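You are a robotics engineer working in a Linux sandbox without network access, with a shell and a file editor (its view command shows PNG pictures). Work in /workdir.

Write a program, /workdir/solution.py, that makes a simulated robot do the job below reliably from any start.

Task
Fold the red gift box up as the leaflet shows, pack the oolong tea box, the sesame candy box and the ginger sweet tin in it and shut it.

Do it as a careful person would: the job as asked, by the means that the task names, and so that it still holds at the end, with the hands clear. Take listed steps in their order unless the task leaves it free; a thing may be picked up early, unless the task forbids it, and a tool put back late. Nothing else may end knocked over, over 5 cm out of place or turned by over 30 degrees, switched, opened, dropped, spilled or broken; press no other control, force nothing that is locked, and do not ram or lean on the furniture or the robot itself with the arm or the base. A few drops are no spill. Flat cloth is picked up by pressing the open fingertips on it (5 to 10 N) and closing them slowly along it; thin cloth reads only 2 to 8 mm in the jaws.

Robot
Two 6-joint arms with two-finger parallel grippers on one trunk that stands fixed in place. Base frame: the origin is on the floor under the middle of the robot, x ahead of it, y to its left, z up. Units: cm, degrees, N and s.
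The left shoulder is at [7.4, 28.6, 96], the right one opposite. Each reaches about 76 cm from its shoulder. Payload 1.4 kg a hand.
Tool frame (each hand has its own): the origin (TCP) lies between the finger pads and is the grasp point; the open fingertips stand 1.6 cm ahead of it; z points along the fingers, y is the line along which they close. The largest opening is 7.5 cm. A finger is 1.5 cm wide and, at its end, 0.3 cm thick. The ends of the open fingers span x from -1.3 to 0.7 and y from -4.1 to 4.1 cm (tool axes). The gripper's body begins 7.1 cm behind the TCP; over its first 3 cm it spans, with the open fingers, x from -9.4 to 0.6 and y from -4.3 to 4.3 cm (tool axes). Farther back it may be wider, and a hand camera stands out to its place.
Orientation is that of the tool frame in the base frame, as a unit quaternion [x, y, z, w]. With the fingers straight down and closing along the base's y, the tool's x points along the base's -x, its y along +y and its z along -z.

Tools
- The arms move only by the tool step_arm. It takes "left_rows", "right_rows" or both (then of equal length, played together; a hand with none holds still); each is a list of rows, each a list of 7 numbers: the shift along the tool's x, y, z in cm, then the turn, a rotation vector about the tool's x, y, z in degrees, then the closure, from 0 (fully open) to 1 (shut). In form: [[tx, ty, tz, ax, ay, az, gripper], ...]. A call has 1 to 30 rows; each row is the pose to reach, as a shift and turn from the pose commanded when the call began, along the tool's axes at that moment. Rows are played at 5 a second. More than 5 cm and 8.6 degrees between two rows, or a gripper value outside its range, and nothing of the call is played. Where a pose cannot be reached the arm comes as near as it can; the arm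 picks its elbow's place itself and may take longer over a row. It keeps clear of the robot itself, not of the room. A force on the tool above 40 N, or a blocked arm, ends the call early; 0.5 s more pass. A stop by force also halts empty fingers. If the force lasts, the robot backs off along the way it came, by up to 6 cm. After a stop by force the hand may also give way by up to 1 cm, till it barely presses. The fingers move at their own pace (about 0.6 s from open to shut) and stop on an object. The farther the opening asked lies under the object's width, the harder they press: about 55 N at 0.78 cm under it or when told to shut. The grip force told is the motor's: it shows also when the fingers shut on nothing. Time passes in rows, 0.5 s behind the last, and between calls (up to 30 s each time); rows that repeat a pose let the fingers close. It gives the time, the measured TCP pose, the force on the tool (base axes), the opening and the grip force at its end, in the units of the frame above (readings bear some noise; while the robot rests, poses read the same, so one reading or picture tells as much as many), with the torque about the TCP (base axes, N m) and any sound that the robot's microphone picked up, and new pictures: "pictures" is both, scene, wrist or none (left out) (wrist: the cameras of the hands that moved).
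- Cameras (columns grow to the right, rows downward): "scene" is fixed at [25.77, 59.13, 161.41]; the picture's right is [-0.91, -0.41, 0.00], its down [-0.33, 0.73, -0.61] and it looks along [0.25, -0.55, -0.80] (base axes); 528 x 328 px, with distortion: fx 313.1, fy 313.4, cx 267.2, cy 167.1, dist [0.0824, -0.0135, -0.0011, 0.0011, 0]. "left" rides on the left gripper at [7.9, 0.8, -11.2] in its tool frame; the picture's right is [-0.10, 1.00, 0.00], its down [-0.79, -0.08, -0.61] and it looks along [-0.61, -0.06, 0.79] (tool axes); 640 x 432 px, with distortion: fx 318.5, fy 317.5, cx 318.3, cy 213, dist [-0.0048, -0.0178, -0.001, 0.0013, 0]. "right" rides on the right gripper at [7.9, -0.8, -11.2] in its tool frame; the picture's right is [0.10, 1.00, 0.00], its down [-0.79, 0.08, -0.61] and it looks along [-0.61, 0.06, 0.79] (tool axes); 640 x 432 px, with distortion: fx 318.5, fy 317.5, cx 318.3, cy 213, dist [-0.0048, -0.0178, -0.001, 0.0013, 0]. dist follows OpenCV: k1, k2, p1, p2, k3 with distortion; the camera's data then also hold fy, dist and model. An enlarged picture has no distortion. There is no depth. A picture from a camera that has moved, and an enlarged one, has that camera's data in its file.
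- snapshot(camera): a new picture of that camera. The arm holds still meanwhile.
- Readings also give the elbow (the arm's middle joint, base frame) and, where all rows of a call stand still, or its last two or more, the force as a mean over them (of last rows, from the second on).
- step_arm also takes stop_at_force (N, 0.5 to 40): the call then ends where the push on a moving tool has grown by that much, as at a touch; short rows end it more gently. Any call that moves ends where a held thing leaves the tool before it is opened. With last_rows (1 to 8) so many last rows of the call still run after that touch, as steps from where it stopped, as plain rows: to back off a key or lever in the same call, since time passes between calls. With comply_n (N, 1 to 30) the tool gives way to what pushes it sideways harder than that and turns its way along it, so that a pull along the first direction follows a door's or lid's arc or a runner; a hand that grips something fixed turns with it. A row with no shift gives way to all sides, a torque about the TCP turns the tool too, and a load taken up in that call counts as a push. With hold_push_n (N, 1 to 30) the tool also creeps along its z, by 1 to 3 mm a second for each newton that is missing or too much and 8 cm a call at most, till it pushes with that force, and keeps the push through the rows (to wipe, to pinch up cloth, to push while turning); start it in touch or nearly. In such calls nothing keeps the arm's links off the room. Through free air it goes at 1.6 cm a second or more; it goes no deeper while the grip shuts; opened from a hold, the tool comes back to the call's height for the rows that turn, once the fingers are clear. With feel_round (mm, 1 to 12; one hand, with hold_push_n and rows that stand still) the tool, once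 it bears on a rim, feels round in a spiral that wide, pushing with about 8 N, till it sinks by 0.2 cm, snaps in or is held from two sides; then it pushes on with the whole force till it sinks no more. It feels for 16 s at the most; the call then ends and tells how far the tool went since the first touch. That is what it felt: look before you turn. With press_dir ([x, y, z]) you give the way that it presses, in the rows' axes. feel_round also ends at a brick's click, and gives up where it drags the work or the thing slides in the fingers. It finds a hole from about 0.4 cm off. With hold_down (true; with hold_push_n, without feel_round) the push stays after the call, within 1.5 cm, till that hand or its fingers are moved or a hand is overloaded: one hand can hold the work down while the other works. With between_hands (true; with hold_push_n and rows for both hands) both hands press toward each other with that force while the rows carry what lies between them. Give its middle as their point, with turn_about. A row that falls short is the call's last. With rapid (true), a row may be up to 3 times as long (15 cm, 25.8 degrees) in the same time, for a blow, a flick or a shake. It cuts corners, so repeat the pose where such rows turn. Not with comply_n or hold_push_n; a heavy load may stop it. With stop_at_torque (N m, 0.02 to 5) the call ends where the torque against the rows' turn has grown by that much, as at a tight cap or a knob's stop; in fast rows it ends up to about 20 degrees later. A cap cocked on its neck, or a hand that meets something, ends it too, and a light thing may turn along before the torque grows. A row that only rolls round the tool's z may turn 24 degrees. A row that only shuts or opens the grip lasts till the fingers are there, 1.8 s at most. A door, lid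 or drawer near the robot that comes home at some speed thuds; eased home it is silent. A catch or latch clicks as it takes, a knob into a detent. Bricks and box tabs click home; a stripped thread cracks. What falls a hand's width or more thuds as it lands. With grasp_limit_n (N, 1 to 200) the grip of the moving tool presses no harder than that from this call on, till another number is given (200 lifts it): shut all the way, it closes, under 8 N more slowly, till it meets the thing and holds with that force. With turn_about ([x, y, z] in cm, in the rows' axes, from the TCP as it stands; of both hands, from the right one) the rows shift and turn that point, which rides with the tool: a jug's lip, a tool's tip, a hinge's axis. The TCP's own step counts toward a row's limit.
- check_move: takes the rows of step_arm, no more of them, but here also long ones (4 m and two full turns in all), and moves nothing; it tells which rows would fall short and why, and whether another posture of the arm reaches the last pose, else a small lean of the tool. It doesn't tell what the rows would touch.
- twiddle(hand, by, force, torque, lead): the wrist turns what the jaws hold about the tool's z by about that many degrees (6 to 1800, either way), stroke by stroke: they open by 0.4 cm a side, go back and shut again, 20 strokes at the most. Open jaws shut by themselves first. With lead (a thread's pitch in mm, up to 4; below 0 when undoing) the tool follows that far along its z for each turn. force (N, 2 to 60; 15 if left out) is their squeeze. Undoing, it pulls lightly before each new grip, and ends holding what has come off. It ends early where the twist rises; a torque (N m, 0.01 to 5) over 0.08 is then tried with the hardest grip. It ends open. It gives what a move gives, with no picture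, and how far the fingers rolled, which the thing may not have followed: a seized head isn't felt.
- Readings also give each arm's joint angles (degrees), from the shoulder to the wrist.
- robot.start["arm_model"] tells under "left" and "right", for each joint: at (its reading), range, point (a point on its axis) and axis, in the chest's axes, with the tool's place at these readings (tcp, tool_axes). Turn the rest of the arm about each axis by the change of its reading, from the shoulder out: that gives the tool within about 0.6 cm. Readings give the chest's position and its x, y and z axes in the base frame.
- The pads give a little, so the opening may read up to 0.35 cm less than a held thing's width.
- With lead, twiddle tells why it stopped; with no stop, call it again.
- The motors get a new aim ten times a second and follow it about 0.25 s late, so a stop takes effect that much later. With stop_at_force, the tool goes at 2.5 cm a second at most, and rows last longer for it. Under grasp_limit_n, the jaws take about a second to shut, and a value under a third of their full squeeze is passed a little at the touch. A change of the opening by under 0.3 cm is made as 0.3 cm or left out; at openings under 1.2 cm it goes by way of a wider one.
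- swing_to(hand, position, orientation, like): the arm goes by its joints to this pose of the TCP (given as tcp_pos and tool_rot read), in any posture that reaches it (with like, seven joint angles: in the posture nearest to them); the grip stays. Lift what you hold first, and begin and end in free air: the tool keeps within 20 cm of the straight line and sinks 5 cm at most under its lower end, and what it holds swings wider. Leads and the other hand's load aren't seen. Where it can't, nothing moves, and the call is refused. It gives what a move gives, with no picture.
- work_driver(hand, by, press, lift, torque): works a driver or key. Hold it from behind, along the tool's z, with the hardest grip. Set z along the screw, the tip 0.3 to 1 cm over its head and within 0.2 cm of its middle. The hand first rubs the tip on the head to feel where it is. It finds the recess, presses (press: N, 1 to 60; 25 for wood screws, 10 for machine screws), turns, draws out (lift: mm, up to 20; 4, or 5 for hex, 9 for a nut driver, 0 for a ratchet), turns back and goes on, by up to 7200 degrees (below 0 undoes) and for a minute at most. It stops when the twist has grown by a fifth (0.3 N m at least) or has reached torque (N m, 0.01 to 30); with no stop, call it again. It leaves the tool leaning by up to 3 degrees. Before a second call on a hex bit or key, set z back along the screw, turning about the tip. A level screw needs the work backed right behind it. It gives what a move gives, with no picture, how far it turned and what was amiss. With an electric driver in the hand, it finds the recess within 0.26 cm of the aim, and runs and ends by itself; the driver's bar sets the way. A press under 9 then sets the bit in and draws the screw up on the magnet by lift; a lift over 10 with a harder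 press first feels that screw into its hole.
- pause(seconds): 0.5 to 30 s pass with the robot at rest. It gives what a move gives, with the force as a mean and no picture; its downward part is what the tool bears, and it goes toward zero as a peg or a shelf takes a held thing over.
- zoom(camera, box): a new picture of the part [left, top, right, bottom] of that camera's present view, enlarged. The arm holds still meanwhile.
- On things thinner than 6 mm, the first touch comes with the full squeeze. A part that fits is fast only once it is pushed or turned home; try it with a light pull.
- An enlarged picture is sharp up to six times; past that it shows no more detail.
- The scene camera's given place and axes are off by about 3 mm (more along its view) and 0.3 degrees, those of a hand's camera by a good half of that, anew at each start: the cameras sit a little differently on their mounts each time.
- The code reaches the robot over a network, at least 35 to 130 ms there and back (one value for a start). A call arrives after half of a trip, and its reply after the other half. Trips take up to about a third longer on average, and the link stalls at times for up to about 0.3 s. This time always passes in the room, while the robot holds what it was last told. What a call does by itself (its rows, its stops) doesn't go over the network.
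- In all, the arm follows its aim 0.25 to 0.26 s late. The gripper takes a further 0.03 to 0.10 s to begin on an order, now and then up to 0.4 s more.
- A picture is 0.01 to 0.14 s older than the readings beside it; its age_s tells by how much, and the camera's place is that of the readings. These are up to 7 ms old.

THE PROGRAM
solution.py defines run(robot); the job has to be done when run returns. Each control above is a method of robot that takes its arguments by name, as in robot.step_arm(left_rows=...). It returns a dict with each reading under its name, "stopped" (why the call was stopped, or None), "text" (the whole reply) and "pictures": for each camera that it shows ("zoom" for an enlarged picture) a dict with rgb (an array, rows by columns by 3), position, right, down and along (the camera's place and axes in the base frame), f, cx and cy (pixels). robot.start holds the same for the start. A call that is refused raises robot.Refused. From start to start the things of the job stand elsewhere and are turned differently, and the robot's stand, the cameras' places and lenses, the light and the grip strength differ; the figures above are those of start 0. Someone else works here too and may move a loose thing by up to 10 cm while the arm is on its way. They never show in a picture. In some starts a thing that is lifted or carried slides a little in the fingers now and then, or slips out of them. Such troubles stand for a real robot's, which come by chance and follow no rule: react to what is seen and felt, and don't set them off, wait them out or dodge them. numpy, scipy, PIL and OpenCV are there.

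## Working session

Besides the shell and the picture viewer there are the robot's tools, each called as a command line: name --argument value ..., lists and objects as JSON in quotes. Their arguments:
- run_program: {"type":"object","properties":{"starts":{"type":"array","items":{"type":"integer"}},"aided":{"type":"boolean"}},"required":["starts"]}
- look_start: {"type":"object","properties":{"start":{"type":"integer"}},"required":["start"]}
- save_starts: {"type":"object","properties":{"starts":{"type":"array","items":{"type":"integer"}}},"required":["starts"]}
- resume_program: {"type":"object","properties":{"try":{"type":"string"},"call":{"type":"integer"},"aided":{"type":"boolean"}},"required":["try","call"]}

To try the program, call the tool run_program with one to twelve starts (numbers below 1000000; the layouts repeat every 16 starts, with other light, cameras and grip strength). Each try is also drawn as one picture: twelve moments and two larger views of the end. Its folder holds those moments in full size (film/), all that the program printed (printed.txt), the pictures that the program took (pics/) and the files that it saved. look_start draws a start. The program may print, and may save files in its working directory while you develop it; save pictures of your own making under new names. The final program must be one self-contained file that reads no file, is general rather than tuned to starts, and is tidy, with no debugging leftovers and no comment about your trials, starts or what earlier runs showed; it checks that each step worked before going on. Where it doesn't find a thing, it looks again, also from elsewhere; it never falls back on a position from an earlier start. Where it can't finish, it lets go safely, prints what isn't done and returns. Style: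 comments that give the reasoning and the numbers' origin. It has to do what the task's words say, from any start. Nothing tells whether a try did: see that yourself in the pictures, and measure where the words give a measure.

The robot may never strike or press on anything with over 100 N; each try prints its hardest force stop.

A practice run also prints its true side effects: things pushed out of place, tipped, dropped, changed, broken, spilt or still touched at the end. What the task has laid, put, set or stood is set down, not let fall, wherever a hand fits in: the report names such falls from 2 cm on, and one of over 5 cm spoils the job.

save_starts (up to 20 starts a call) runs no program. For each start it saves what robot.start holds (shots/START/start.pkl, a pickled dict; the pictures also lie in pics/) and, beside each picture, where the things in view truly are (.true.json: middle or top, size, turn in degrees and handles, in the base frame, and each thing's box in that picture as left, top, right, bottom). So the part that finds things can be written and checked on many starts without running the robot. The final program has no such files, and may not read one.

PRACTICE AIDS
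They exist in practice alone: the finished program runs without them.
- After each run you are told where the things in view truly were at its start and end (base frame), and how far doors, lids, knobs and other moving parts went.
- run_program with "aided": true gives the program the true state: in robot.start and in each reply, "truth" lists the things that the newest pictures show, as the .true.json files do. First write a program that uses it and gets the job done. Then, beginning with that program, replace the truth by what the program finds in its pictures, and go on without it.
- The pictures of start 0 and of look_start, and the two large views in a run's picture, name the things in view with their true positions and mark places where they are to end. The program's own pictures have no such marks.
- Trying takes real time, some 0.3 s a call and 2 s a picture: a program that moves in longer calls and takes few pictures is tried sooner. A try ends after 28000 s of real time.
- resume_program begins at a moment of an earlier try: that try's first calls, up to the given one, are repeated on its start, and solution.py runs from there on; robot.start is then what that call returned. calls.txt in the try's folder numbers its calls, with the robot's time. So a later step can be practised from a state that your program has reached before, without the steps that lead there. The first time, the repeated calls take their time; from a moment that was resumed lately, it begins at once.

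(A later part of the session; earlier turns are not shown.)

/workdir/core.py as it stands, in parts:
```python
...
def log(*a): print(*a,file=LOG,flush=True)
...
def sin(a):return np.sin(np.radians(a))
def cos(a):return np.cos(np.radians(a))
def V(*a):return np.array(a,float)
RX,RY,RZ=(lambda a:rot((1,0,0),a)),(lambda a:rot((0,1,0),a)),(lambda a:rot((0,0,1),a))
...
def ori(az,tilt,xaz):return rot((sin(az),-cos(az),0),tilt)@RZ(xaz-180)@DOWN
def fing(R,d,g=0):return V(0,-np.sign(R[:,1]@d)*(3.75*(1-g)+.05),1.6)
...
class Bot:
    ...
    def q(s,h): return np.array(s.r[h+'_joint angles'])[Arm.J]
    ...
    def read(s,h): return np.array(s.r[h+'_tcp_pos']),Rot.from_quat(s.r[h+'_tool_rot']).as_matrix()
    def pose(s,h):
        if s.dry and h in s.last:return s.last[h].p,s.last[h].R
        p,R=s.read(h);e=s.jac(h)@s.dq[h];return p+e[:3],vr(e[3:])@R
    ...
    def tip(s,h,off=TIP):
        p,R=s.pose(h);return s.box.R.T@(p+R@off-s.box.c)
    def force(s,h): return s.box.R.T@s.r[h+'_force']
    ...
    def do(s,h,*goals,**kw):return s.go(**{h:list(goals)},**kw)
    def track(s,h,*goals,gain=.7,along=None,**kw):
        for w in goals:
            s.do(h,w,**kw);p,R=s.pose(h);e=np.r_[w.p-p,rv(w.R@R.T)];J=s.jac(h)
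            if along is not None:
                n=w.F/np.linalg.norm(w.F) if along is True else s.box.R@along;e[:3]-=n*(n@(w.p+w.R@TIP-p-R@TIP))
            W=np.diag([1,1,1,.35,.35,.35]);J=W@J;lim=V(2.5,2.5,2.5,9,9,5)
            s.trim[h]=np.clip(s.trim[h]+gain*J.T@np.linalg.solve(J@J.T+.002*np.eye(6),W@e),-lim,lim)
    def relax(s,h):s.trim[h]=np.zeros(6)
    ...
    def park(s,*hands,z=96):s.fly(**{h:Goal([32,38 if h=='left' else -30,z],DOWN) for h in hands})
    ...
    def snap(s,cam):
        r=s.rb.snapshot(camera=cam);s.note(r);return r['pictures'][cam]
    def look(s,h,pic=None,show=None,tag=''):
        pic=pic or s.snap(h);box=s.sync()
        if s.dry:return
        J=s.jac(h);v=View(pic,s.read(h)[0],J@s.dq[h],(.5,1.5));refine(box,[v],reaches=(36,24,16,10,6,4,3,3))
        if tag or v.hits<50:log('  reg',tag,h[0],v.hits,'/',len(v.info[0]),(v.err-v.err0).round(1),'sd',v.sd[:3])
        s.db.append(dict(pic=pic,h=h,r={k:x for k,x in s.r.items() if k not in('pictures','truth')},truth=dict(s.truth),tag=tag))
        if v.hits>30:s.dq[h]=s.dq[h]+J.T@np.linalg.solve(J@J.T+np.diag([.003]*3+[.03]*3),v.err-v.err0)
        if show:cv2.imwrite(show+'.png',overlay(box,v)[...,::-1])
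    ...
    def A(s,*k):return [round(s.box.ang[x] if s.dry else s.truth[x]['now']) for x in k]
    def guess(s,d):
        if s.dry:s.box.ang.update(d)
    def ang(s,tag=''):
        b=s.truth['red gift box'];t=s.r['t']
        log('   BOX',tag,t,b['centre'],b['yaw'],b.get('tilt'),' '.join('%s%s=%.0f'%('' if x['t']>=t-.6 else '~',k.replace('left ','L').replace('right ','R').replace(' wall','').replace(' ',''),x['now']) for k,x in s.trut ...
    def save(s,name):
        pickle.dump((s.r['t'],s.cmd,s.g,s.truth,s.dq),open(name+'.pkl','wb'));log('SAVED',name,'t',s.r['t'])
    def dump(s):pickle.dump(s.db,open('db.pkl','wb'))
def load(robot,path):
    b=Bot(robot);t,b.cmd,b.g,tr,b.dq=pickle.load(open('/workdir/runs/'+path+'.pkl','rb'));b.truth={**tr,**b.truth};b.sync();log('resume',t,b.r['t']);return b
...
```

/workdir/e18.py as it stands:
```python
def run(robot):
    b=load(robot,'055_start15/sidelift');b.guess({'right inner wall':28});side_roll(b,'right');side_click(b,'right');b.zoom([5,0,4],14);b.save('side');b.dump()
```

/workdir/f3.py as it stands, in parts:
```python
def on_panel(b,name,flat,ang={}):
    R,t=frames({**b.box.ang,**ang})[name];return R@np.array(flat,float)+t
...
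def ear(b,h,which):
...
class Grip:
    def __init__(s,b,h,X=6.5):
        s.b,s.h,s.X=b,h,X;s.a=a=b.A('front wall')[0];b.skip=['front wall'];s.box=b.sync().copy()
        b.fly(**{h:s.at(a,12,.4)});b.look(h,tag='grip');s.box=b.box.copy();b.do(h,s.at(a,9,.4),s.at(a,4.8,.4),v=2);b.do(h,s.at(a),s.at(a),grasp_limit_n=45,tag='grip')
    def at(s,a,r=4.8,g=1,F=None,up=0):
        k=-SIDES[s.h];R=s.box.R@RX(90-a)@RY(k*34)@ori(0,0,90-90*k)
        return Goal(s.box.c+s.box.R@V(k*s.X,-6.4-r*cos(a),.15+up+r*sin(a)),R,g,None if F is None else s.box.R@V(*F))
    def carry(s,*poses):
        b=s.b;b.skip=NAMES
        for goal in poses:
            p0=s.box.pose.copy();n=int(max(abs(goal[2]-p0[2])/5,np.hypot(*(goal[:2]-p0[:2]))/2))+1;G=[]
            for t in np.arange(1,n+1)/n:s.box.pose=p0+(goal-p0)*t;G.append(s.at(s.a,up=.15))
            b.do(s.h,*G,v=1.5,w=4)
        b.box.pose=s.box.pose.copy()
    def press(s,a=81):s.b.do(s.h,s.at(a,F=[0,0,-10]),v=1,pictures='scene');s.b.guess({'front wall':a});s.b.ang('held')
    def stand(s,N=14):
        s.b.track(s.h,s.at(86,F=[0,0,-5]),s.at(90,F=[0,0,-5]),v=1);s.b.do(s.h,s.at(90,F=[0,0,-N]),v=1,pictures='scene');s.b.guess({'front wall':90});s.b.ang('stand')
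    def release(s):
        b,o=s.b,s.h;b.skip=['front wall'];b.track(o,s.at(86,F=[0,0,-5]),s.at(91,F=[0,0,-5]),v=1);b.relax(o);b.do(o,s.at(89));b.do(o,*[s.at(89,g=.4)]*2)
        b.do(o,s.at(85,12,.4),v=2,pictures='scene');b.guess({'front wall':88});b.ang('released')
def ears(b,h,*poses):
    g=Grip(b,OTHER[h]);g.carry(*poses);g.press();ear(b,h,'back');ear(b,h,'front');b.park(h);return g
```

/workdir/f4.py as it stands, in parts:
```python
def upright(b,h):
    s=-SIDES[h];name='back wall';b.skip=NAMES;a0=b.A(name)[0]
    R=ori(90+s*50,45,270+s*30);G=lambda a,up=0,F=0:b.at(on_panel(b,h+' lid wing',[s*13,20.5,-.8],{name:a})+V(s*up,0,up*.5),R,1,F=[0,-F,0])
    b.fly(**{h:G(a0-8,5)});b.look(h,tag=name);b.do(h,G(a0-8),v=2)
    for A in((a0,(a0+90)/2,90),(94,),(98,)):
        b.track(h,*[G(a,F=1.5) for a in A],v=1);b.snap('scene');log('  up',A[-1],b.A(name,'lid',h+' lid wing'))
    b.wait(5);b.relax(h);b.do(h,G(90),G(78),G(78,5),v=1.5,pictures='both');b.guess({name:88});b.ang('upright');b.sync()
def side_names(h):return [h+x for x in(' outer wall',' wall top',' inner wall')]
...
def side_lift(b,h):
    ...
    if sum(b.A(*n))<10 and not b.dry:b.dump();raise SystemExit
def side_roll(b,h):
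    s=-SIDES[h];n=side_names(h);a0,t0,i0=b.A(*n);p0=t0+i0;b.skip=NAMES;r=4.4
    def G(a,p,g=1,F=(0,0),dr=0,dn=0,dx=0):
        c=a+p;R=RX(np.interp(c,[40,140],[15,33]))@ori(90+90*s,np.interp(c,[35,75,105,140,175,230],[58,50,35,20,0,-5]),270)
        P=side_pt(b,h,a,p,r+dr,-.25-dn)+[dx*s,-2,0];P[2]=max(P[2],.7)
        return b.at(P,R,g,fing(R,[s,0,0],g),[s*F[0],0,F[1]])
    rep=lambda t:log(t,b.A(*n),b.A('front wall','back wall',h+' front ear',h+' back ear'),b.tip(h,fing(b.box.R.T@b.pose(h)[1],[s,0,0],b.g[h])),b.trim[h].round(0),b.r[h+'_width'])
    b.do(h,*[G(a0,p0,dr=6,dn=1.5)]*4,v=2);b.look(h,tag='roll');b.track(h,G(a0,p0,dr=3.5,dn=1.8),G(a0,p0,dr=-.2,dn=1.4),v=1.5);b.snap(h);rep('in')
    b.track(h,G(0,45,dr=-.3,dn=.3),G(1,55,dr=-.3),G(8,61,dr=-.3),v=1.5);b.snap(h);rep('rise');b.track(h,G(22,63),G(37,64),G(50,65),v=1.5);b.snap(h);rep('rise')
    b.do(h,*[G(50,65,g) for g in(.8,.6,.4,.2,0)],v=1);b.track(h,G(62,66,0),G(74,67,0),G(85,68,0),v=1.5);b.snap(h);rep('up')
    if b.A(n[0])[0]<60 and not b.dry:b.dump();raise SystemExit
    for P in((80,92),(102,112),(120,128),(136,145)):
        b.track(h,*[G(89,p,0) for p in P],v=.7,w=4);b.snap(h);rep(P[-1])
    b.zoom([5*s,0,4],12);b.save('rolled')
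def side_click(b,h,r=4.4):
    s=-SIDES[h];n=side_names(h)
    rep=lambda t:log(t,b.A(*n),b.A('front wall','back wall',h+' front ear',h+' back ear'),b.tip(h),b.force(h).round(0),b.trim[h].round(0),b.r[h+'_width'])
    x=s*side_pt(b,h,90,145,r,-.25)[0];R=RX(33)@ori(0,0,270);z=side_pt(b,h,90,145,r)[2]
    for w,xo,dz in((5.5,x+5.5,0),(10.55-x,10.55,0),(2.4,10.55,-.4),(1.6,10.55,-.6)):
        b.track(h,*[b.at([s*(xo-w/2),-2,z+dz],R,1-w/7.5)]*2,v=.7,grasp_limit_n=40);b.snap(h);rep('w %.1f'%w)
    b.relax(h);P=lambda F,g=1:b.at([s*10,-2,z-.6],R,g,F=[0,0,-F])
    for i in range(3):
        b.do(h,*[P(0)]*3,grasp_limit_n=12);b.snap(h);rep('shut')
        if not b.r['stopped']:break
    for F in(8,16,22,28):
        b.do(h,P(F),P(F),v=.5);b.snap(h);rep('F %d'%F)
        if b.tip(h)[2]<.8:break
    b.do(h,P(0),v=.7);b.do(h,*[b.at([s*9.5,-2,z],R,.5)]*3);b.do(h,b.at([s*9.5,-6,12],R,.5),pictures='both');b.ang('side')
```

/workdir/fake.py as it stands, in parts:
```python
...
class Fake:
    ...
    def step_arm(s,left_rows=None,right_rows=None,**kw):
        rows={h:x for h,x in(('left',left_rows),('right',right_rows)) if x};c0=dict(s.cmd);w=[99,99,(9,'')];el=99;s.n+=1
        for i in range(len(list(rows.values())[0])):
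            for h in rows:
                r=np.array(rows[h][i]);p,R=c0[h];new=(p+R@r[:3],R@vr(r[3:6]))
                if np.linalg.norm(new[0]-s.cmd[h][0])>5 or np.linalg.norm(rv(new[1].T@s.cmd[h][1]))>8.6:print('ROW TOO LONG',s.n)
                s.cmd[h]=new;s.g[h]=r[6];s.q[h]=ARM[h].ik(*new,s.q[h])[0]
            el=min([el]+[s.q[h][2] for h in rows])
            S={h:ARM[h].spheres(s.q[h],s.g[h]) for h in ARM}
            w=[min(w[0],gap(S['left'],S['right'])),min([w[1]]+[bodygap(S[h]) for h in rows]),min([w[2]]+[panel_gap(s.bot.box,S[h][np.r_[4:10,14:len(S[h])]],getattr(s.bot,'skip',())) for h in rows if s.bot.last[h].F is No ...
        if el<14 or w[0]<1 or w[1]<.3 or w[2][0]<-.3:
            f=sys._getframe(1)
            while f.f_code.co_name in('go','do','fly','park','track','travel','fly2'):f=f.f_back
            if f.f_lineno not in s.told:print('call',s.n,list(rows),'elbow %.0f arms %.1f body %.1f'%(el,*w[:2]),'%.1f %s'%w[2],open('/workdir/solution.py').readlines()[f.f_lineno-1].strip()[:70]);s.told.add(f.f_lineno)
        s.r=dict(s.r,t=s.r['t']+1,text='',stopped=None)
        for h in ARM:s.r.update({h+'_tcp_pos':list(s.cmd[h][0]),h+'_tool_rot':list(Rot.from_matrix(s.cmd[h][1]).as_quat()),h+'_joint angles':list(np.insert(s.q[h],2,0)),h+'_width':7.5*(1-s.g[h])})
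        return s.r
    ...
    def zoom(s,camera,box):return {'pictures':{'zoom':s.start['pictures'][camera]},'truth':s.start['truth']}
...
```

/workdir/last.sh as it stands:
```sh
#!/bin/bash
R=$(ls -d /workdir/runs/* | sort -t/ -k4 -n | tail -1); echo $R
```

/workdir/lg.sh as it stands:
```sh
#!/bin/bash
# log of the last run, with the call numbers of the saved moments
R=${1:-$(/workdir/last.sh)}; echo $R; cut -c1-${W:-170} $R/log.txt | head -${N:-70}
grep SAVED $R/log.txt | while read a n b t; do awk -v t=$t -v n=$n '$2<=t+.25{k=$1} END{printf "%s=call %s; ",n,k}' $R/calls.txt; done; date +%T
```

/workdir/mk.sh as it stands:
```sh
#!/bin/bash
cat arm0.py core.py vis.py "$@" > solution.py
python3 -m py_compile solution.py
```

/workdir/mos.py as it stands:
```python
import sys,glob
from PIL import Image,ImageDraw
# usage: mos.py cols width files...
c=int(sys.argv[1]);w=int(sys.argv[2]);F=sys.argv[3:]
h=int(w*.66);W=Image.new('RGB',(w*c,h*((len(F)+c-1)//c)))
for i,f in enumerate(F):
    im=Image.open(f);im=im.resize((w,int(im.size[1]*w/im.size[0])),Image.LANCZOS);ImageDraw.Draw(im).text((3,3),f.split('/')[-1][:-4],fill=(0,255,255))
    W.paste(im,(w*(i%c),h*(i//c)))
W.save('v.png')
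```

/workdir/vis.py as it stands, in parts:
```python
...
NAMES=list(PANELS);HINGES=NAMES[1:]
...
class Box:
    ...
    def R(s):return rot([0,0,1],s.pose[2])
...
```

```bash
cd /workdir; python3 - <<'E'
s=open('f4.py').read()
i=s.index('def side_roll');j=s.index('def side_click')
s=s[:i]+'''def side_roll(b,h):
    s=-SIDES[h];n=side_names(h);a0,t0,i0=b.A(*n);b.skip=NAMES
    def G(a,t,i,r,g=1,T=0,N=0,dn=0):
        c=a+t+i;R=RX(np.interp(c,[40,140],[15,33]))@ori(90+90*s,np.interp(c,[35,75,105,140,175,230],[58,50,35,20,0,-5]),270)
        P=on_panel(b,n[2],[s*(17.8+r),-2,-.25-dn],dict(zip(n,(a,t,i))));P[2]=max(P[2],.7)
        return b.at(P,R,g,fing(R,[s,0,0],g),T*V(s*cos(c),0,sin(c))+N*V(-s*sin(c),0,cos(c)))
    rep=lambda t:log(t,b.A(*n),b.A('front wall','back wall',h+' front ear',h+' back ear'),b.tip(h,fing(b.box.R.T@b.pose(h)[1],[s,0,0],b.g[h])),b.trim[h].round(0),b.force(h).round(0))
    b.do(h,*[G(a0,t0,i0,10.5,dn=1.5)]*4,v=2);b.look(h,tag='roll');b.track(h,G(a0,t0,i0,8,dn=1.8),G(a0,t0,i0,4.2,dn=1.4),v=1.5);b.snap(h);rep('in')
    b.track(h,G(0,3,42,4.1,dn=.3),G(2,5,46,4),G(9,5,48,3.9),G(22,6,49,3.7),G(37,7,49,3.5),G(50,8,49,3.3),v=1.5);b.snap(h);rep('rise')
    b.do(h,*[G(50,8,49,3.3,g) for g in(.8,.6,.4,.2,0)],v=1);b.track(h,G(62,8,48,3.1,0),G(74,8,47,3,0),G(87,8,47,3,0),v=1.5);b.snap(h);rep('up');b.save('up')
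    if b.A(n[0])[0]<60 and not b.dry:b.dump();raise SystemExit
    for t,i,r in((20,50,3.1),(35,52,3.3),(50,54,3.5),(65,56,3.7),(80,58,3.9),(90,62,4.1)):
        b.track(h,*[G(91,t,i,r,0,T=3,N=3)]*2,v=.7,w=4);b.snap(h);rep(t)
    b.zoom([5*s,0,4],12);b.save('rolled')
'''+s[j:]
open('f4.py','w').write(s)
E
./mk.sh f1.py f2.py f3.py f4.py e18.py; FROM=055_start15/sidelift python3 fake.py 15
```

```text
 dry run ok
```

resume_program --try "055_start15" --call 281 --aided true

```text
start 15: the program ran to its end; ended at 542 s after 63 calls; force stops 0; side effects: gift box front is still touched; picture: runs/057_start15/film.png
truly, at the start (base frame, cm): red gift box middle [48.7, 10.7, 74.1], turned 4.0 degrees; oolong tea box middle [50.7, -26.3, 75.5], turned 30.0 degrees; red gift box inside top [48.7, 11.1, 74.3], turned 4.0 degrees; sesame candy box middle [46.9, -19.7, 75.3], turned 30.0 degrees; ginger sweet tin middle [43.0, -12.9, 75.3], turned 30.0 degrees; red gift box left wall top middle [31.3, 9.5, 74.1], turned to 0.0 degrees (shut 90.0, open 0.0); red gift box left outer wall middle [35.0, 9.7, 74.1], turned to 0.0 degrees (shut 90.0, open 0.0); red gift box left inner wall middle [27.6, 9.2, 74.1], turned to 0.0 degrees (shut 90.0, open 0.0); red gift box left back ear middle [35.2, 19.4, 74.1], turned to 0.0 degrees (shut 90.0, open 0.0); red gift box left front ear middle [36.6, 0.1, 74.1], turned to -0.0 degrees (shut 90.0, open 0.0); red gift box left lid wing middle [35.6, 29.3, 74.1], turned to 0.0 degrees (shut 90.0, open 0.0); red gift box back wall middle [48.0, 20.5, 74.1], turned to -0.0 degrees (shut 90.0, open 0.0); red gift box front wall middle [49.4, 1.0, 74.1], turned to 0.0 degrees (shut 90.0, open 0.0);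 red gift box lid middle [47.3, 30.1, 74.1], turned to 0.0 degrees (shut 90.0, open 0.0); red gift box right outer wall middle [62.4, 11.7, 74.1], turned to 0.0 degrees (shut 90.0, open 0.0); red gift box right back ear middle [60.9, 21.3, 74.1], turned to 0.0 degrees (shut 90.0, open 0.0)
truly, at the end (base frame, cm): red gift box middle [44.0, 22.2, 74.2], turned -88.0 degrees; oolong tea box middle [50.7, -26.3, 75.5], turned 30.0 degrees; red gift box inside top [44.4, 22.2, 74.3], turned -88.0 degrees; sesame candy box middle [46.9, -19.7, 75.3], turned 30.0 degrees; ginger sweet tin middle [43.0, -12.9, 75.3], turned 30.0 degrees; red gift box left front ear middle [36.2, 34.6, 77.4], turned to -19.5 degrees (shut 90.0, open 0.0); red gift box front wall middle [37.7, 21.9, 77.6], turned to 90.4 degrees (shut 90.0, open 0.0); red gift box right inner wall middle [44.5, 10.9, 80.9], turned to 82.5 degrees (shut 90.0, open 0.0); red gift box right front ear middle [40.9, 12.0, 77.5], turned to 88.4 degrees (shut 90.0, open 0.0); red gift box right wall top middle [44.6, 7.6, 79.9], turned to 34.1 degrees (shut 90.0, open 0.0); red gift box left outer wall middle [43.5, 35.9, 74.2], turned to 0.6 degrees (shut 90.0, open 0.0); red gift box right outer wall middle [44.5, 9.7, 76.9], turned to 51.7 degrees (shut 90.0, open 0.0); red gift box right lid wing middle [50.5, 10.7, 87.3], turned to 0.1 degrees (shut 90.0, open 0.0); red gift box right back ear middle [48.2, 12.1, 77.7], turned to 85.9 degrees (shut 90.0, open 0.0); red gift box left wall top middle [43.4, 39.6, 74.2], turned to -0.0 degrees (shut 90.0, open 0.0); red gift box back wall middle [50.7, 22.4, 77.6], turned to 85.7 degrees (shut 90.0, open 0.0)
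truly, parts that move: red gift box left wall top turns from 90 (shut) to 0 (open) degrees: 0 at the start, 0 to 0 on the way, -0 at the end; red gift box left outer wall turns from 90 (shut) to 0 (open) degrees: 0 at the start, 0 to 0.7 on the way, 0.6 at the end; red gift box left inner wall turns from 90 (shut) to 0 (open) degrees: 0 at the start, 0 to 0 on the way, 0 at the end; red gift box left back ear turns from 90 (shut) to 0 (open) degrees: 0 at the start, -13.1 to 0 on the way, -13.1 at the end; red gift box left front ear turns from 90 (shut) to 0 (open) degrees: -0 at the start, -19.5 to -0 on the way, -19.5 at the end; red gift box left lid wing turns from 90 (shut) to 0 (open) degrees: 0 at the start, 0 to 0 on the way, 0 at the end; red gift box back wall turns from 90 (shut) to 0 (open) degrees: -0 at the start, -0 to 86 on the way, 85.7 at the end; red gift box front wall turns from 90 (shut) to 0 (open) degrees: 0 at the start, 0 to 90.4 on the way, 90.4 at the end
```

```bash
cd /workdir; N=120 ./lg.sh | grep -v "  reg"
```

```text
/workdir/runs/057_start15
resume 483.7 483.8
in [0, 1, 32] [90, 86, 88, 86] [22.18 -1.98  1.28] [-0.  1. -0. -0. -0. -0.] [ 1. -2.  1.]
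rise [41, 10, 59] [90, 86, 88, 86] [14.47 -2.24  9.29] [ 1. -0. -1. -1. -0.  0.] [ 3. -1.  0.]
up [82, 10, 60] [90, 86, 89, 88] [ 7.79 -2.1  10.41] [-0.  1. -0.  0.  1.  0.] [-1.  0.  2.]
SAVED up t 498.8
20 [90, 12, 71] [90, 86, 90, 90] [ 5.55 -2.05  9.25] [-1.  0.  1.  3.  3. -1.] [ 2. -1.  2.]
35 [82, 12, 100] [90, 86, 89, 88] [ 6.56 -2.    7.65] [-1. -0.  1.  3.  3. -1.] [ 2. -2.  2.]
50 [83, 11, 114] [90, 86, 89, 89] [ 6.81 -2.    6.62] [-0.  0.  0.  2.  2. -1.] [ 3. -3.  3.]
65 [89, 10, 136] [90, 86, 90, 90] [ 6.78 -2.13  4.43] [-0. -0. -1.  3.  2. -1.] [ 1. -1.  1.]
80 [90, 11, 140] [90, 86, 90, 90] [ 7.12 -2.07  4.12] [-0. -1. -0.  1.  2. -0.] [-5.  3.  3.]
90 [90, 14, 139] [90, 86, 90, 90] [ 7.33 -1.96  3.64] [-0. -1.  1.  1.  1. -1.] [-3.  1.  3.]
SAVED rolled t 511.1
w 5.5 [90, 9, 139] [90, 86, 90, 90] [ 9.86 -2.    4.04] [-1. -1.  2.] [-1. -0.  0.  1.  0. -0.] 5.47
w 3.5 [90, 8, 138] [90, 86, 90, 90] [ 8.77 -1.69  4.26] [ 6. -5.  1.] [-0.  1. -0.  1.  1. -0.] 3.5
w 2.4 [90, 26, 133] [90, 86, 90, 90] [ 9.1  -1.55  3.74] [ 3. -2.  2.] [-0.  1.  1.  1. -0. -0.] 2.38
  STOP  stopped in row 2 (right hand): the held thing left the tool; the commanded pose is now the measured one
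w 1.6 [90, 44, 126] [90, 86, 90, 90] [ 9.45 -1.67  3.48] [-6.  3.  2.] [-0.  1.  1.  2. -0. -1.] 1.63
shut [90, 48, 126] [90, 86, 90, 90] [ 9.52 -1.68  3.51] [-1.  1.  0.] [0. 0. 0. 0. 0. 0.] 1.32
F 8 [90, 59, 121] [90, 86, 90, 90] [ 9.68 -1.9   3.22] [-0. -0.  6.] [0. 0. 0. 0. 0. 0.] 0.89
F 16 [90, 60, 119] [90, 86, 90, 90] [ 9.82 -2.12  2.94] [ 0.  1. 16.] [0. 0. 0. 0. 0. 0.] 0.89
F 22 [90, 61, 119] [90, 86, 90, 90] [10.01 -2.36  2.52] [-1.  1. 19.] [0. 0. 0. 0. 0. 0.] 0.89
F 28 [90, 61, 119] [90, 86, 90, 90] [ 9.99 -2.62  1.31] [-1.  2. 22.] [0. 0. 0. 0. 0. 0.] 0.89
   BOX side 541.6 [44.0, 22.2, 74.2] -88.0 0 ~Lbackear=-13 Lfrontear=-20 back=86 front=90 ~lid=12 Router=52 Rbackear=86 ~tuckflap=3 Rfrontear=88 Rwalltop=34 Rinner=82
SAVED side t 541.6
up=call 298; rolled=call 318; side=call 344; 16:05:33
```

```bash
cd /workdir; python3 - <<'E'
s=open('f4.py').read()
j=s.index('def side_click')
s=s[:j]+'''def side_click(b,h):
    s=-SIDES[h];n=side_names(h);b.skip=NAMES
    rep=lambda t:log(t,b.A(*n),b.A('front wall','back wall',h+' front ear',h+' back ear'),b.tip(h),b.force(h).round(0),b.trim[h].round(0),b.r[h+'_width'])
    P=lambda x,y,z,lean,w,F=0:b.at([s*x,y,z],RX(lean)@ori(0,0,270),1-w/7.5,F=[0,0,-F])
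    for w,xo,y,z,lean in((5.5,12.5,-.5,3.7,40),(3.5,10.6,1,3.7,46),(2.4,10.6,2,3.6,50),(1.6,10.6,2,3.4,50)):
        b.track(h,*[P(xo-w/2,y,z,lean,w)]*2,v=.7,grasp_limit_n=40);b.snap(h);rep('w %.1f'%w)
    b.relax(h)
    for i in range(3):
        b.do(h,*[P(10,2,3.2,50,0)]*6,grasp_limit_n=6);b.snap(h);rep('shut')
        if not b.r['stopped']:break
    for F in(10,17,24,30,35):
        b.do(h,*[P(10,2,2,50,0,F)]*2,v=.5);b.snap(h);rep('F %d'%F)
        if b.tip(h)[2]<1 or 'click' in b.r['text']:break
    b.zoom([10*s,0,4],9)
    b.do(h,P(10,2,2.5,50,0),v=.7);b.do(h,*[P(10,2,3,50,3.5)]*3);b.do(h,P(10,-4,12,40,3.5),pictures='both');b.ang('side')
'''
open('f4.py','w').write(s)
E
cat > e18.py <<'E'
def run(robot):
    b=load(robot,'056_start15/rolled');side_click(b,'right');b.zoom([5,0,4],14);b.save('side');b.dump()
E
./mk.sh f1.py f2.py f3.py f4.py e18.py; FROM=056_start15/rolled python3 fake.py 15
```

```text
 dry run ok
```

resume_program --try "056_start15" --call 313 --aided true

```text
start 15: the program ran to its end; ended at 541 s after 30 calls; force stops 0; side effects: gift box front is still touched; picture: runs/058_start15/film.png
truly, at the start (base frame, cm): red gift box middle [48.7, 10.7, 74.1], turned 4.0 degrees; oolong tea box middle [50.7, -26.3, 75.5], turned 30.0 degrees; red gift box inside top [48.7, 11.1, 74.3], turned 4.0 degrees; sesame candy box middle [46.9, -19.7, 75.3], turned 30.0 degrees; ginger sweet tin middle [43.0, -12.9, 75.3], turned 30.0 degrees; red gift box left wall top middle [31.3, 9.5, 74.1], turned to 0.0 degrees (shut 90.0, open 0.0); red gift box left outer wall middle [35.0, 9.7, 74.1], turned to 0.0 degrees (shut 90.0, open 0.0); red gift box left inner wall middle [27.6, 9.2, 74.1], turned to 0.0 degrees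 (shut 90.0, open 0.0); red gift box left back ear middle [35.2, 19.4, 74.1], turned to 0.0 degrees (shut 90.0, open 0.0); red gift box left front ear middle [36.6, 0.1, 74.1], turned to -0.0 degrees (shut 90.0, open 0.0); red gift box left lid wing middle [35.6, 29.3, 74.1], turned to 0.0 degrees (shut 90.0, open 0.0); red gift box back wall middle [48.0, 20.5, 74.1], turned to -0.0 degrees (shut 90.0, open 0.0); red gift box front wall middle [49.4, 1.0, 74.1], turned to 0.0 degrees (shut 90.0, open 0.0); red gift box lid middle [47.3, 30.1, 74.1], turned to 0.0 degrees (shut 90.0, open 0.0); red gift box right outer wall middle [62.4, 11.7, 74.1], turned to 0.0 degrees (shut 90.0, open 0.0); red gift box right back ear middle [60.9, 21.3, 74.1], turned to 0.0 degrees (shut 90.0, open 0.0)
truly, at the end (base frame, cm): red gift box middle [44.6, 22.6, 74.2], turned -86.0 degrees; oolong tea box middle [50.7, -26.3, 75.5], turned 30.0 degrees; red gift box inside top [45.0, 22.7, 74.3], turned -86.0 degrees; sesame candy box middle [46.9, -19.7, 75.3], turned 30.0 degrees; ginger sweet tin middle [43.0, -12.9, 75.3], turned 30.0 degrees; red gift box left front ear middle [36.4, 34.8, 77.4], turned to -19.5 degrees (shut 90.0, open 0.0); red gift box right wall top middle [45.3, 12.6, 81.0], turned to 82.9 degrees (shut 90.0, open 0.0); red gift box front wall middle [38.2, 22.2, 77.5], turned to 89.9 degrees (shut 90.0, open 0.0); red gift box right front ear middle [41.8, 12.4, 77.4], turned to 89.6 degrees (shut 90.0, open 0.0); red gift box right inner wall middle [45.2, 13.0, 77.7], turned to 96.5 degrees (shut 90.0, open 0.0); red gift box right outer wall middle [45.3, 12.3, 77.6], turned to 89.6 degrees (shut 90.0, open 0.0); red gift box left outer wall middle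 [43.7, 36.4, 74.2], turned to 0.5 degrees (shut 90.0, open 0.0); red gift box right lid wing middle [50.9, 11.3, 87.2], turned to 0.1 degrees (shut 90.0, open 0.0); red gift box right back ear middle [48.9, 12.9, 77.5], turned to 89.6 degrees (shut 90.0, open 0.0); red gift box left wall top middle [43.4, 40.1, 74.2], turned to -0.0 degrees (shut 90.0, open 0.0); red gift box back wall middle [51.1, 23.1, 77.6], turned to 88.0 degrees (shut 90.0, open 0.0)
truly, parts that move: red gift box left wall top turns from 90 (shut) to 0 (open) degrees: 0 at the start, 0 to 0 on the way, -0 at the end; red gift box left outer wall turns from 90 (shut) to 0 (open) degrees: 0 at the start, 0 to 0.5 on the way, 0.5 at the end; red gift box left inner wall turns from 90 (shut) to 0 (open) degrees: 0 at the start, 0 to 0 on the way, 0 at the end; red gift box left back ear turns from 90 (shut) to 0 (open) degrees: 0 at the start, -13.1 to 0 on the way, -13.1 at the end; red gift box left front ear turns from 90 (shut) to 0 (open) degrees: -0 at the start, -19.5 to -0 on the way, -19.5 at the end; red gift box left lid wing turns from 90 (shut) to 0 (open) degrees: 0 at the start, 0 to 0 on the way, 0 at the end; red gift box back wall turns from 90 (shut) to 0 (open) degrees: -0 at the start, -0 to 88 on the way, 88 at the end; red gift box front wall turns from 90 (shut) to 0 (open) degrees: 0 at the start, 0 to 90.2 on the way, 89.9 at the end
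```

```bash
cd /workdir; N=120 ./lg.sh | grep -v "  reg"
```

```text
/workdir/runs/058_start15
resume 507.6 507.8
w 5.5 [89, 8, 136] [90, 86, 90, 90] [ 9.04 -0.72  3.74] [-4.  1. -1.] [-1. -0.  0.  1.  1. -1.] 5.54
w 3.5 [90, 7, 139] [90, 86, 90, 90] [8.61 1.14 4.3 ] [-2. -0.  2.] [-1.  1.  0.  0.  2. -0.] 3.48
  STOP  stopped in row 2 (right hand): the held thing left the tool; the commanded pose is now the measured one
w 2.4 [90, 28, 132] [90, 86, 90, 90] [9.17 2.21 3.71] [-1. -1.  2.] [-1.  1.  1.  1.  1. -1.] 2.47
  STOP  stopped in row 1 (right hand): the held thing left the tool; the commanded pose is now the measured one
w 1.6 [90, 45, 126] [90, 86, 90, 90] [9.54 2.27 3.65] [-2. -1.  3.] [-1.  1.  1.  2.  1. -1.] 1.51
shut [90, 45, 126] [90, 86, 90, 90] [9.44 2.27 3.75] [-1. -1.  0.] [0. 0. 0. 0. 0. 0.] 1.51
F 10 [90, 58, 122] [90, 86, 90, 90] [9.58 1.92 3.2 ] [ 5. -5. 14.] [0. 0. 0. 0. 0. 0.] 0.84
F 17 [90, 61, 119] [90, 86, 90, 90] [9.73 1.74 2.88] [ 0. -1. 20.] [0. 0. 0. 0. 0. 0.] 0.89
F 24 [90, 64, 116] [90, 86, 90, 90] [10.   1.4  2. ] [-2.  0. 26.] [0. 0. 0. 0. 0. 0.] 0.89
F 30 [90, 68, 112] [90, 86, 90, 90] [9.98 1.2  1.72] [-1.  1. 30.] [0. 0. 0. 0. 0. 0.] 0.91
  STOP  stopped in row 9 (right hand): the arm was blocked; the commanded pose is now the measured one
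    537.0 ['heard: click, click']
F 35 [90, 84, 96] [90, 88, 90, 90] [9.56 1.89 3.11] [ 5. -4.  6.] [0. 0. 0. 0. 0. 0.] 0.96
   BOX side 540.6 [44.6, 22.6, 74.2] -86.0 0 ~Lbackear=-13 Lfrontear=-20 back=88 front=90 ~lid=12 Router=90 Rbackear=90 ~tuckflap=3 Rfrontear=90 Rwalltop=83 Rinner=96
SAVED side t 540.6
side=call 343; 16:09:42
```

```bash
cd /workdir
ls runs/058_start15/pics | grep png | tr '\n' ' '; P=runs/058_start15/pics; python3 mos.py 2 520 $(ls $P/*zoom.png) $(ls $P/*right.png | tail -3 | head -2); sed -n 330,343p runs/058_start15/calls.txt | tr '\n' ';'
```

```text
359_zoom.png 363_right.png 366_right.png 369_right.png 372_right.png 374_right.png 376_right.png 378_right.png 380_right.png 382_right.png 385_right.png 386_scene.png 387_zoom.png 390_right.png 390_scene.png 391_zoom.png 330 528.2 s step_arm;331 528.3 s snapshot;332 531.2 s step_arm;333 531.3 s snapshot;334 534.1 s step_arm;335 534.1 s snapshot;336 537.0 s step_arm;337 537.0 s snapshot;338 537.1 s snapshot;339 537.1 s zoom;340 538.1 s step_arm;341 539.3 s step_arm;342 540.6 s step_arm;343 540.7 s zoom;
```

View /workdir/v.png

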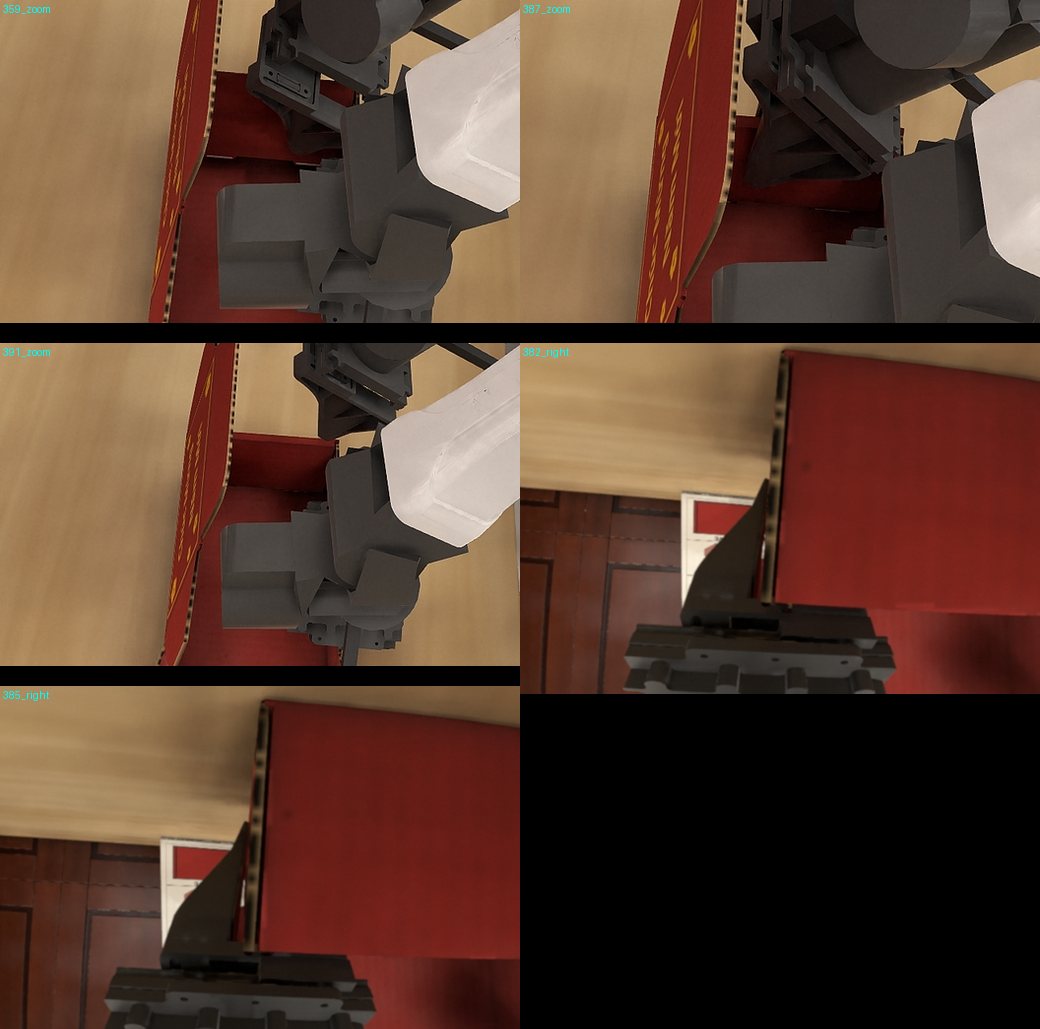

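```bash
cd /workdir
python3 - <<'E'
s=open('f4.py').read()
i=s.index('def side_roll')
s=s[:i]+'''def side_roll(b,h):
    s=-SIDES[h];n=side_names(h);a0,t0,i0=b.A(*n);b.skip=NAMES
    def G(a,t,i,r=4.2,g=0,dn=0):
        c=a+t+i;R=RX(np.interp(c,[40,140,240],[15,33,38]))@ori(90+90*s,np.interp(c,[35,75,105,140,175,230],[58,50,35,20,0,-5]),270)
        P=on_panel(b,n[2],[s*(17.8+r),np.interp(c,[150,240],[-2,-.5]),-.25-dn],dict(zip(n,(a,t,i))));P[2]=max(P[2],.7)
        return b.at(P,R,g,fing(R,[s,0,0],g))
    rep=lambda t:log(t,b.A(*n),b.A('front wall','back wall',h+' front ear',h+' back ear'),b.tip(h,fing(b.box.R.T@b.pose(h)[1],[s,0,0],b.g[h])),b.trim[h].round(0))
    b.do(h,*[G(a0,t0,i0,10.5,1,1.5)]*4,v=2);b.look(h,tag='roll');b.track(h,G(a0,t0,i0,8,1,1.8),G(a0,t0,i0,4.2,1,1.4),v=1.5);b.snap(h);rep('in')
    b.track(h,G(0,3,42,4.1,1,.3),*[G(*x,4.1,1) for x in((2,5,48),(9,6,52),(22,8,54),(37,9,54),(50,9,55))],v=1.5);b.snap(h);rep('rise')
    b.do(h,*[G(50,9,55,4.1,g) for g in(.8,.6,.4,.2,0)],v=1);b.track(h,G(62,10,56),G(74,10,57),G(86,10,58),v=1.5);b.snap(h);rep('up')
    if b.A(n[0])[0]<60 and not b.dry:b.dump();raise SystemExit
    b.track(h,*[G(90,11,i) for i in(70,82,94,106,118,128,136)],v=.7,w=4);b.snap(h);rep('down')
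def side_click(b,h):
    s=-SIDES[h];n=side_names(h);b.skip=NAMES
    rep=lambda t:log(t,b.A(*n),b.A('front wall','back wall'),b.tip(h),b.force(h).round(0),b.r[h+'_width'])
    P=lambda x,y,z,lean,w,F=0:b.at([s*x,y,z],RX(lean)@ori(0,0,270),1-w/7.5,F=[0,0,-F])
    for w,xo,y,z,lean in((5.5,12.5,.5,3.7,42),(3.6,10.6,1.8,3.7,47),(2.2,10.6,2.6,3.5,50)):
        b.track(h,*[P(xo-w/2,y,z,lean,w)]*2,v=.7,grasp_limit_n=40)
    b.relax(h)
    for i in range(4):
        b.do(h,*[P(9.9,2.6,3.3,50,0)]*8,grasp_limit_n=5);b.snap(h);rep('shut')
        if b.r[h+'_width']<1.1 or b.dry:break
    for F in(15,24,30,34,38):
        b.do(h,*[P(10,2.9,2,50,0,F)]*8,v=1);heard=b.r['text'].count('click');b.snap(h);rep('F %d'%F)
        if heard or b.dry and F>30:break
    b.do(h,P(10,2.6,2.5,50,0),v=.7);b.do(h,*[P(10,2.6,3,50,3.5)]*3,grasp_limit_n=40);b.do(h,P(10,-4,12,40,3.5),pictures='both');b.ang('side');b.guess(dict.fromkeys(n,90))
def side(b,h):
    side_lift(b,h);b.guess({h+' inner wall':30});b.save(h+'lift');side_roll(b,h);side_click(b,h);b.park(h)
'''
open('f4.py','w').write(s)
s=open('f3.py').read()
s=s.replace("def __init__(s,b,h,X=6.5):\n        s.b,s.h,s.X=b,h,X;","def __init__(s,b,h):\n        s.b,s.h=b,h;s.X,s.lean=(6.5,34) if h=='left' else (5.5,25);").replace("RY(k*34)","RY(k*s.lean)")
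s=s.replace("s.b.guess({'front wall':90});s.b.ang('stand')","s.b.guess({'front wall':90});s.b.ang('stand');s.a=90")
s=s[:s.index('def ears(')]+'''def stage_right(b):
    g=Grip(b,'left');g.carry(V(46,22,-15),V(46,22,-88),V(44,22,-88));g.press();ear(b,'right','back');ear(b,'right','front');g.stand();b.save('rears')
    upright(b,'right');side(b,'right');b.save('rside');g.carry(V(*LEFT_POSE));g.release();b.park('left')
def stage_left(b):
    g=Grip(b,'right');g.stand();ear(b,'left','back');ear(b,'left','front');b.save('lears');side(b,'left');return g
LEFT_POSE=(47,13,-78)
'''
open('f3.py','w').write(s)
s=open('fake.py').read()
s=s.replace("el=min([el]+[s.q[h][2] for h in rows])","el=min([el]+[s.q[h][2] for h in rows]);lim=min([lim]+[np.minimum(s.q[h]-ARM[h].rng[:,0],ARM[h].rng[:,1]-s.q[h]).min() for h in rows])").replace("el=99;","el=lim=99;").replace("if el<14 or","if el<14 or lim<4 or").replace("'elbow %.0f arms %.1f body %.1f'%(el,*w[:2])","'elbow %.0f lim %.0f arms %.1f body %.1f'%(el,lim,*w[:2])")
open('fake.py','w').write(s)
E
cat > e19.py <<'E'
def run(robot):
    b=load(robot,'049_start15/back');b.park('right')
    stage_right(b);b.save('moved');g=stage_left(b);b.save('lside');g.release();b.park('right');b.snap('scene');b.ang('end');b.save('boxed');b.dump()
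E
./mk.sh f1.py f2.py f3.py f4.py e19.py; time FROM=049_start15/back python3 fake.py 15; grep travel /tmp/fk/log.txt
```

```text
call 2 ['left'] elbow 46 lim 1 arms 26.9 body 8.2 8.2 tuck flap/0 b.fly(**{h:s.at(a,12,.4)});b.look(h,tag='grip');s.box=b.box.copy();b.d
 dry run ok
real	0m5.137s
user	0m5.053s
sys	0m0.121s
```

resume_program --try "049_start15" --call 171 --aided true

```text
start 15: the program ran to its end; ended at 522 s after 148 calls; force stops 1, the hardest at 41 N; side effects: gift box front is still touched; gift box right side is still touched; gift box right inner is still touched; gift box right roll is still touched; picture: runs/059_start15/film.png
truly, at the start (base frame, cm): red gift box middle [48.7, 10.7, 74.1], turned 4.0 degrees; oolong tea box middle [50.7, -26.3, 75.5], turned 30.0 degrees; red gift box inside top [48.7, 11.1, 74.3], turned 4.0 degrees; sesame candy box middle [46.9, -19.7, 75.3], turned 30.0 degrees; ginger sweet tin middle [43.0, -12.9, 75.3], turned 30.0 degrees; red gift box left wall top middle [31.3, 9.5, 74.1], turned to 0.0 degrees (shut 90.0, open 0.0); red gift box left outer wall middle [35.0, 9.7, 74.1], turned to 0.0 degrees (shut 90.0, open 0.0); red gift box left inner wall middle [27.6, 9.2, 74.1], turned to 0.0 degrees (shut 90.0, open 0.0); red gift box left back ear middle [35.2, 19.4, 74.1], turned to 0.0 degrees (shut 90.0, open 0.0); red gift box left front ear middle [36.6, 0.1, 74.1], turned to -0.0 degrees (shut 90.0, open 0.0); red gift box left lid wing middle [35.6, 29.3, 74.1], turned to 0.0 degrees (shut 90.0, open 0.0); red gift box back wall middle [48.0, 20.5, 74.1], turned to -0.0 degrees (shut 90.0, open 0.0); red gift box front wall middle [49.4, 1.0, 74.1], turned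 to 0.0 degrees (shut 90.0, open 0.0); red gift box lid middle [47.3, 30.1, 74.1], turned to 0.0 degrees (shut 90.0, open 0.0); red gift box right outer wall middle [62.4, 11.7, 74.1], turned to 0.0 degrees (shut 90.0, open 0.0); red gift box right back ear middle [60.9, 21.3, 74.1], turned to 0.0 degrees (shut 90.0, open 0.0)
truly, at the end (base frame, cm): red gift box middle [44.6, 22.5, 74.3], turned -88.0 degrees; oolong tea box middle [50.7, -26.3, 75.5], turned 30.0 degrees; red gift box inside top [45.0, 22.5, 74.4], turned -88.0 degrees; sesame candy box middle [46.9, -19.7, 75.3], turned 30.0 degrees; ginger sweet tin middle [43.0, -12.9, 75.3], turned 30.0 degrees; red gift box right outer wall middle [44.9, 12.2, 77.7], turned to 90.3 degrees (shut 90.0, open 0.0); red gift box right inner wall middle [44.9, 12.8, 78.0], turned to 114.4 degrees (shut 90.0, open 0.0); red gift box right back ear middle [48.7, 12.6, 77.8], turned to 89.9 degrees (shut 90.0, open 0.0); red gift box right wall top middle [44.9, 12.5, 81.2], turned to 65.4 degrees (shut 90.0, open 0.0); red gift box right front ear middle [41.4, 12.4, 77.5], turned to 89.8 degrees (shut 90.0, open 0.0); red gift box left front ear middle [36.7, 34.9, 77.5], turned to -19.5 degrees (shut 90.0, open 0.0); red gift box front wall middle [38.1, 22.2, 77.6], turned to 89.5 degrees (shut 90.0, open 0.0); red gift box left outer wall middle [44.0, 36.2, 74.4], turned to 0.4 degrees (shut 90.0, open 0.0); red gift box right lid wing middle [50.8, 10.9, 87.3], turned to 0.7 degrees (shut 90.0, open 0.0); red gift box back wall middle [51.2, 22.7, 77.8], turned to 85.8 degrees (shut 90.0, open 0.0); red gift box left wall top middle [43.9, 40.0, 74.4], turned to -0.0 degrees (shut 90.0, open 0.0)
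truly, parts that move: red gift box left wall top turns from 90 (shut) to 0 (open) degrees: 0 at the start, 0 to 0 on the way, -0 at the end; red gift box left outer wall turns from 90 (shut) to 0 (open) degrees: 0 at the start, 0 to 0.6 on the way, 0.4 at the end; red gift box left inner wall turns from 90 (shut) to 0 (open) degrees: 0 at the start, 0 to 0 on the way, -0 at the end; red gift box left back ear turns from 90 (shut) to 0 (open) degrees: 0 at the start, -13.1 to 0 on the way, -13.1 at the end; red gift box left front ear turns from 90 (shut) to 0 (open) degrees: -0 at the start, -19.6 to -0 on the way, -19.5 at the end; red gift box left lid wing turns from 90 (shut) to 0 (open) degrees: 0 at the start, 0 to 0 on the way, 0 at the end; red gift box back wall turns from 90 (shut) to 0 (open) degrees: -0 at the start, -0 to 92.8 on the way, 85.8 at the end; red gift box front wall turns from 90 (shut) to 0 (open) degrees: 0 at the start, 0 to 92.1 on the way, 89.5 at the end
```

```bash
cd /workdir; W=150 N=140 ./lg.sh | grep -v "  reg"
```

```text
/workdir/runs/059_start15
resume 283.7 283.8
grip t 302.3 l tip [-5.6  -6.71  3.8 ] F [ 0. -0.  1.] w 0.22
   BOX held 313.9 [44.2, 22.6, 74.2] -87.0 0 Lbackear=-13 Lfrontear=-20 back=86 front=81 lid=11 ~Rbackear=-13 tuckflap=3 Rfrontear=-20
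  ear 18 [15, 90] [14.44  5.72  3.48] [-1. -1.  0. -1.  0.  0.]
  ear 65 [47, 93] [13.16  3.53  3.67] [ 0. -1.  1. -0. -0. -0.]
  ear 110 [116, 83] [8.83 1.95 4.49] [-0. -1. -0.  1.  1. -0.]
  ear 141 [140, 77] [6.76 3.32 4.4 ] [ 0.  0. -0.  1.  0. -0.]
  ear 145 [144, 77] [6.38 3.63 4.52] [ 0.  0. -0.  1.  0. -0.]
right back ear [86, 77]
  ear 23 [25, 81] [14.48 -5.85  4.69] [-0.  1. -0.  1. -1. -0.]
  ear 65 [68, 81] [12.36 -3.29  4.87] [-0.  1.  0.  1.  1. -0.]
  ear 110 [105, 81] [ 9.43 -2.94  4.74] [-0.  1. -1.  0.  1. -0.]
  ear 141 [137, 81] [ 7.1  -3.89  4.69] [-0.  0. -1. -1.  1. -0.]
  ear 148 [144, 81] [ 6.57 -4.17  4.72] [-0.  0. -1. -1.  1. -0.]
right front ear [87, 81]
   BOX stand 414.3 [44.2, 22.6, 74.2] -87.0 0 ~Lbackear=-13 Lfrontear=-20 back=77 front=90 ~lid=11 Rbackear=86 ~tuckflap=3 Rfrontear=87
SAVED rears t 414.3
  up 90 [92, 11, 1]
  up 94 [92, 11, 5]
  up 98 [92, 11, 10]
   BOX upright 433.3 [44.3, 22.7, 74.2] -86.0 0 Lbackear=-13 Lfrontear=-20 back=87 front=90 lid=13 Rbackear=86 ~tuckflap=3 ~Rfrontear=87
pushed [0, 0, 0] [24.73 -2.02  0.26] [ 9. -0.  4.] [0. 0. 0. 0. 0. 0.]
30 [0, 13, 14] [23.68 -1.81  3.63] [6. 2. 3.] [ 0.1 -0.6  1.3 -0.6 -0.4  0.3]
45 [0, 15, 30] [22.52 -1.84  5.34] [6. 3. 5.] [ 0.2 -1.   1.7 -0.3 -0.8  0.7]
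58 [0, 9, 60] [20.29 -1.83  6.8 ] [ 7. -3.  6.] [-0.   0.2  0.1  2.2 -1.   0.3]
set [0, 1, 34] [28.82 -2.21  4.42] [ 1. -1. -0.] [0. 0. 0. 0. 0. 0.]
SAVED rightlift t 460.3
in [0, 0, 34] [90, 84, 87, 86] [22.27 -1.91  1.29] [ 0.  0. -0. -0.  0.  0.]
rise [48, 9, 58] [90, 84, 87, 86] [13.44 -2.01 10.29] [ 1. -0. -1. -0. -0.  1.]
up [83, 11, 66] [90, 84, 89, 88] [ 6.7  -2.   10.25] [ 0.  1. -1.  0.  1.  0.]
down [90, 12, 139] [90, 85, 90, 90] [ 7.35 -0.38  3.72] [-1.  0.  1.  3.  1. -1.]
  STOP  stopped in row 2 (right hand): the held thing left the tool; the commanded pose is now the measured one
shut [90, 31, 131] [88, 86] [9.41 2.99 3.79] [-1.  1.  1.] 2.11
shut [90, 32, 131] [88, 86] [9.41 2.99 3.79] [-2.  1. -0.] 2.11
shut [90, 32, 131] [88, 86] [9.42 2.99 3.79] [-1.  1.  0.] 2.11
shut [90, 32, 131] [88, 86] [9.42 2.98 3.79] [-1.  1.  1.] 2.09
F 15 [90, 47, 125] [88, 86] [9.78 2.45 2.97] [ 0. -2. 19.] 1.42
F 24 [90, 59, 121] [88, 86] [10.31  1.99  1.85] [-2. -1. 25.] 0.84
F 30 [90, 60, 120] [88, 86] [10.31  1.85  1.65] [ 0. -2. 32.] 0.84
  STOP  stopped in row 11 (right hand): the arm was blocked; the commanded pose is now the measured one
F 34 [90, 61, 119] [89, 86] [9.94 2.6  3.37] [ 6. -5.  5.] 0.86
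  STOP  stopped in row 30 (right hand): the force on the tool passed its limit at 41 N (the readings are from after the stop); the commanded pose is n
   BOX  522.1 [44.6, 22.5, 74.3] -88.0 1 ~Lbackear=-13 Lfrontear=-20 back=86 front=90 ~lid=13 Router=90 Rbackear=90 ~tuckflap=3 Rfrontear=90 Rwalltop=
rears=call 235; rightlift=call 270; 16:27:15
```

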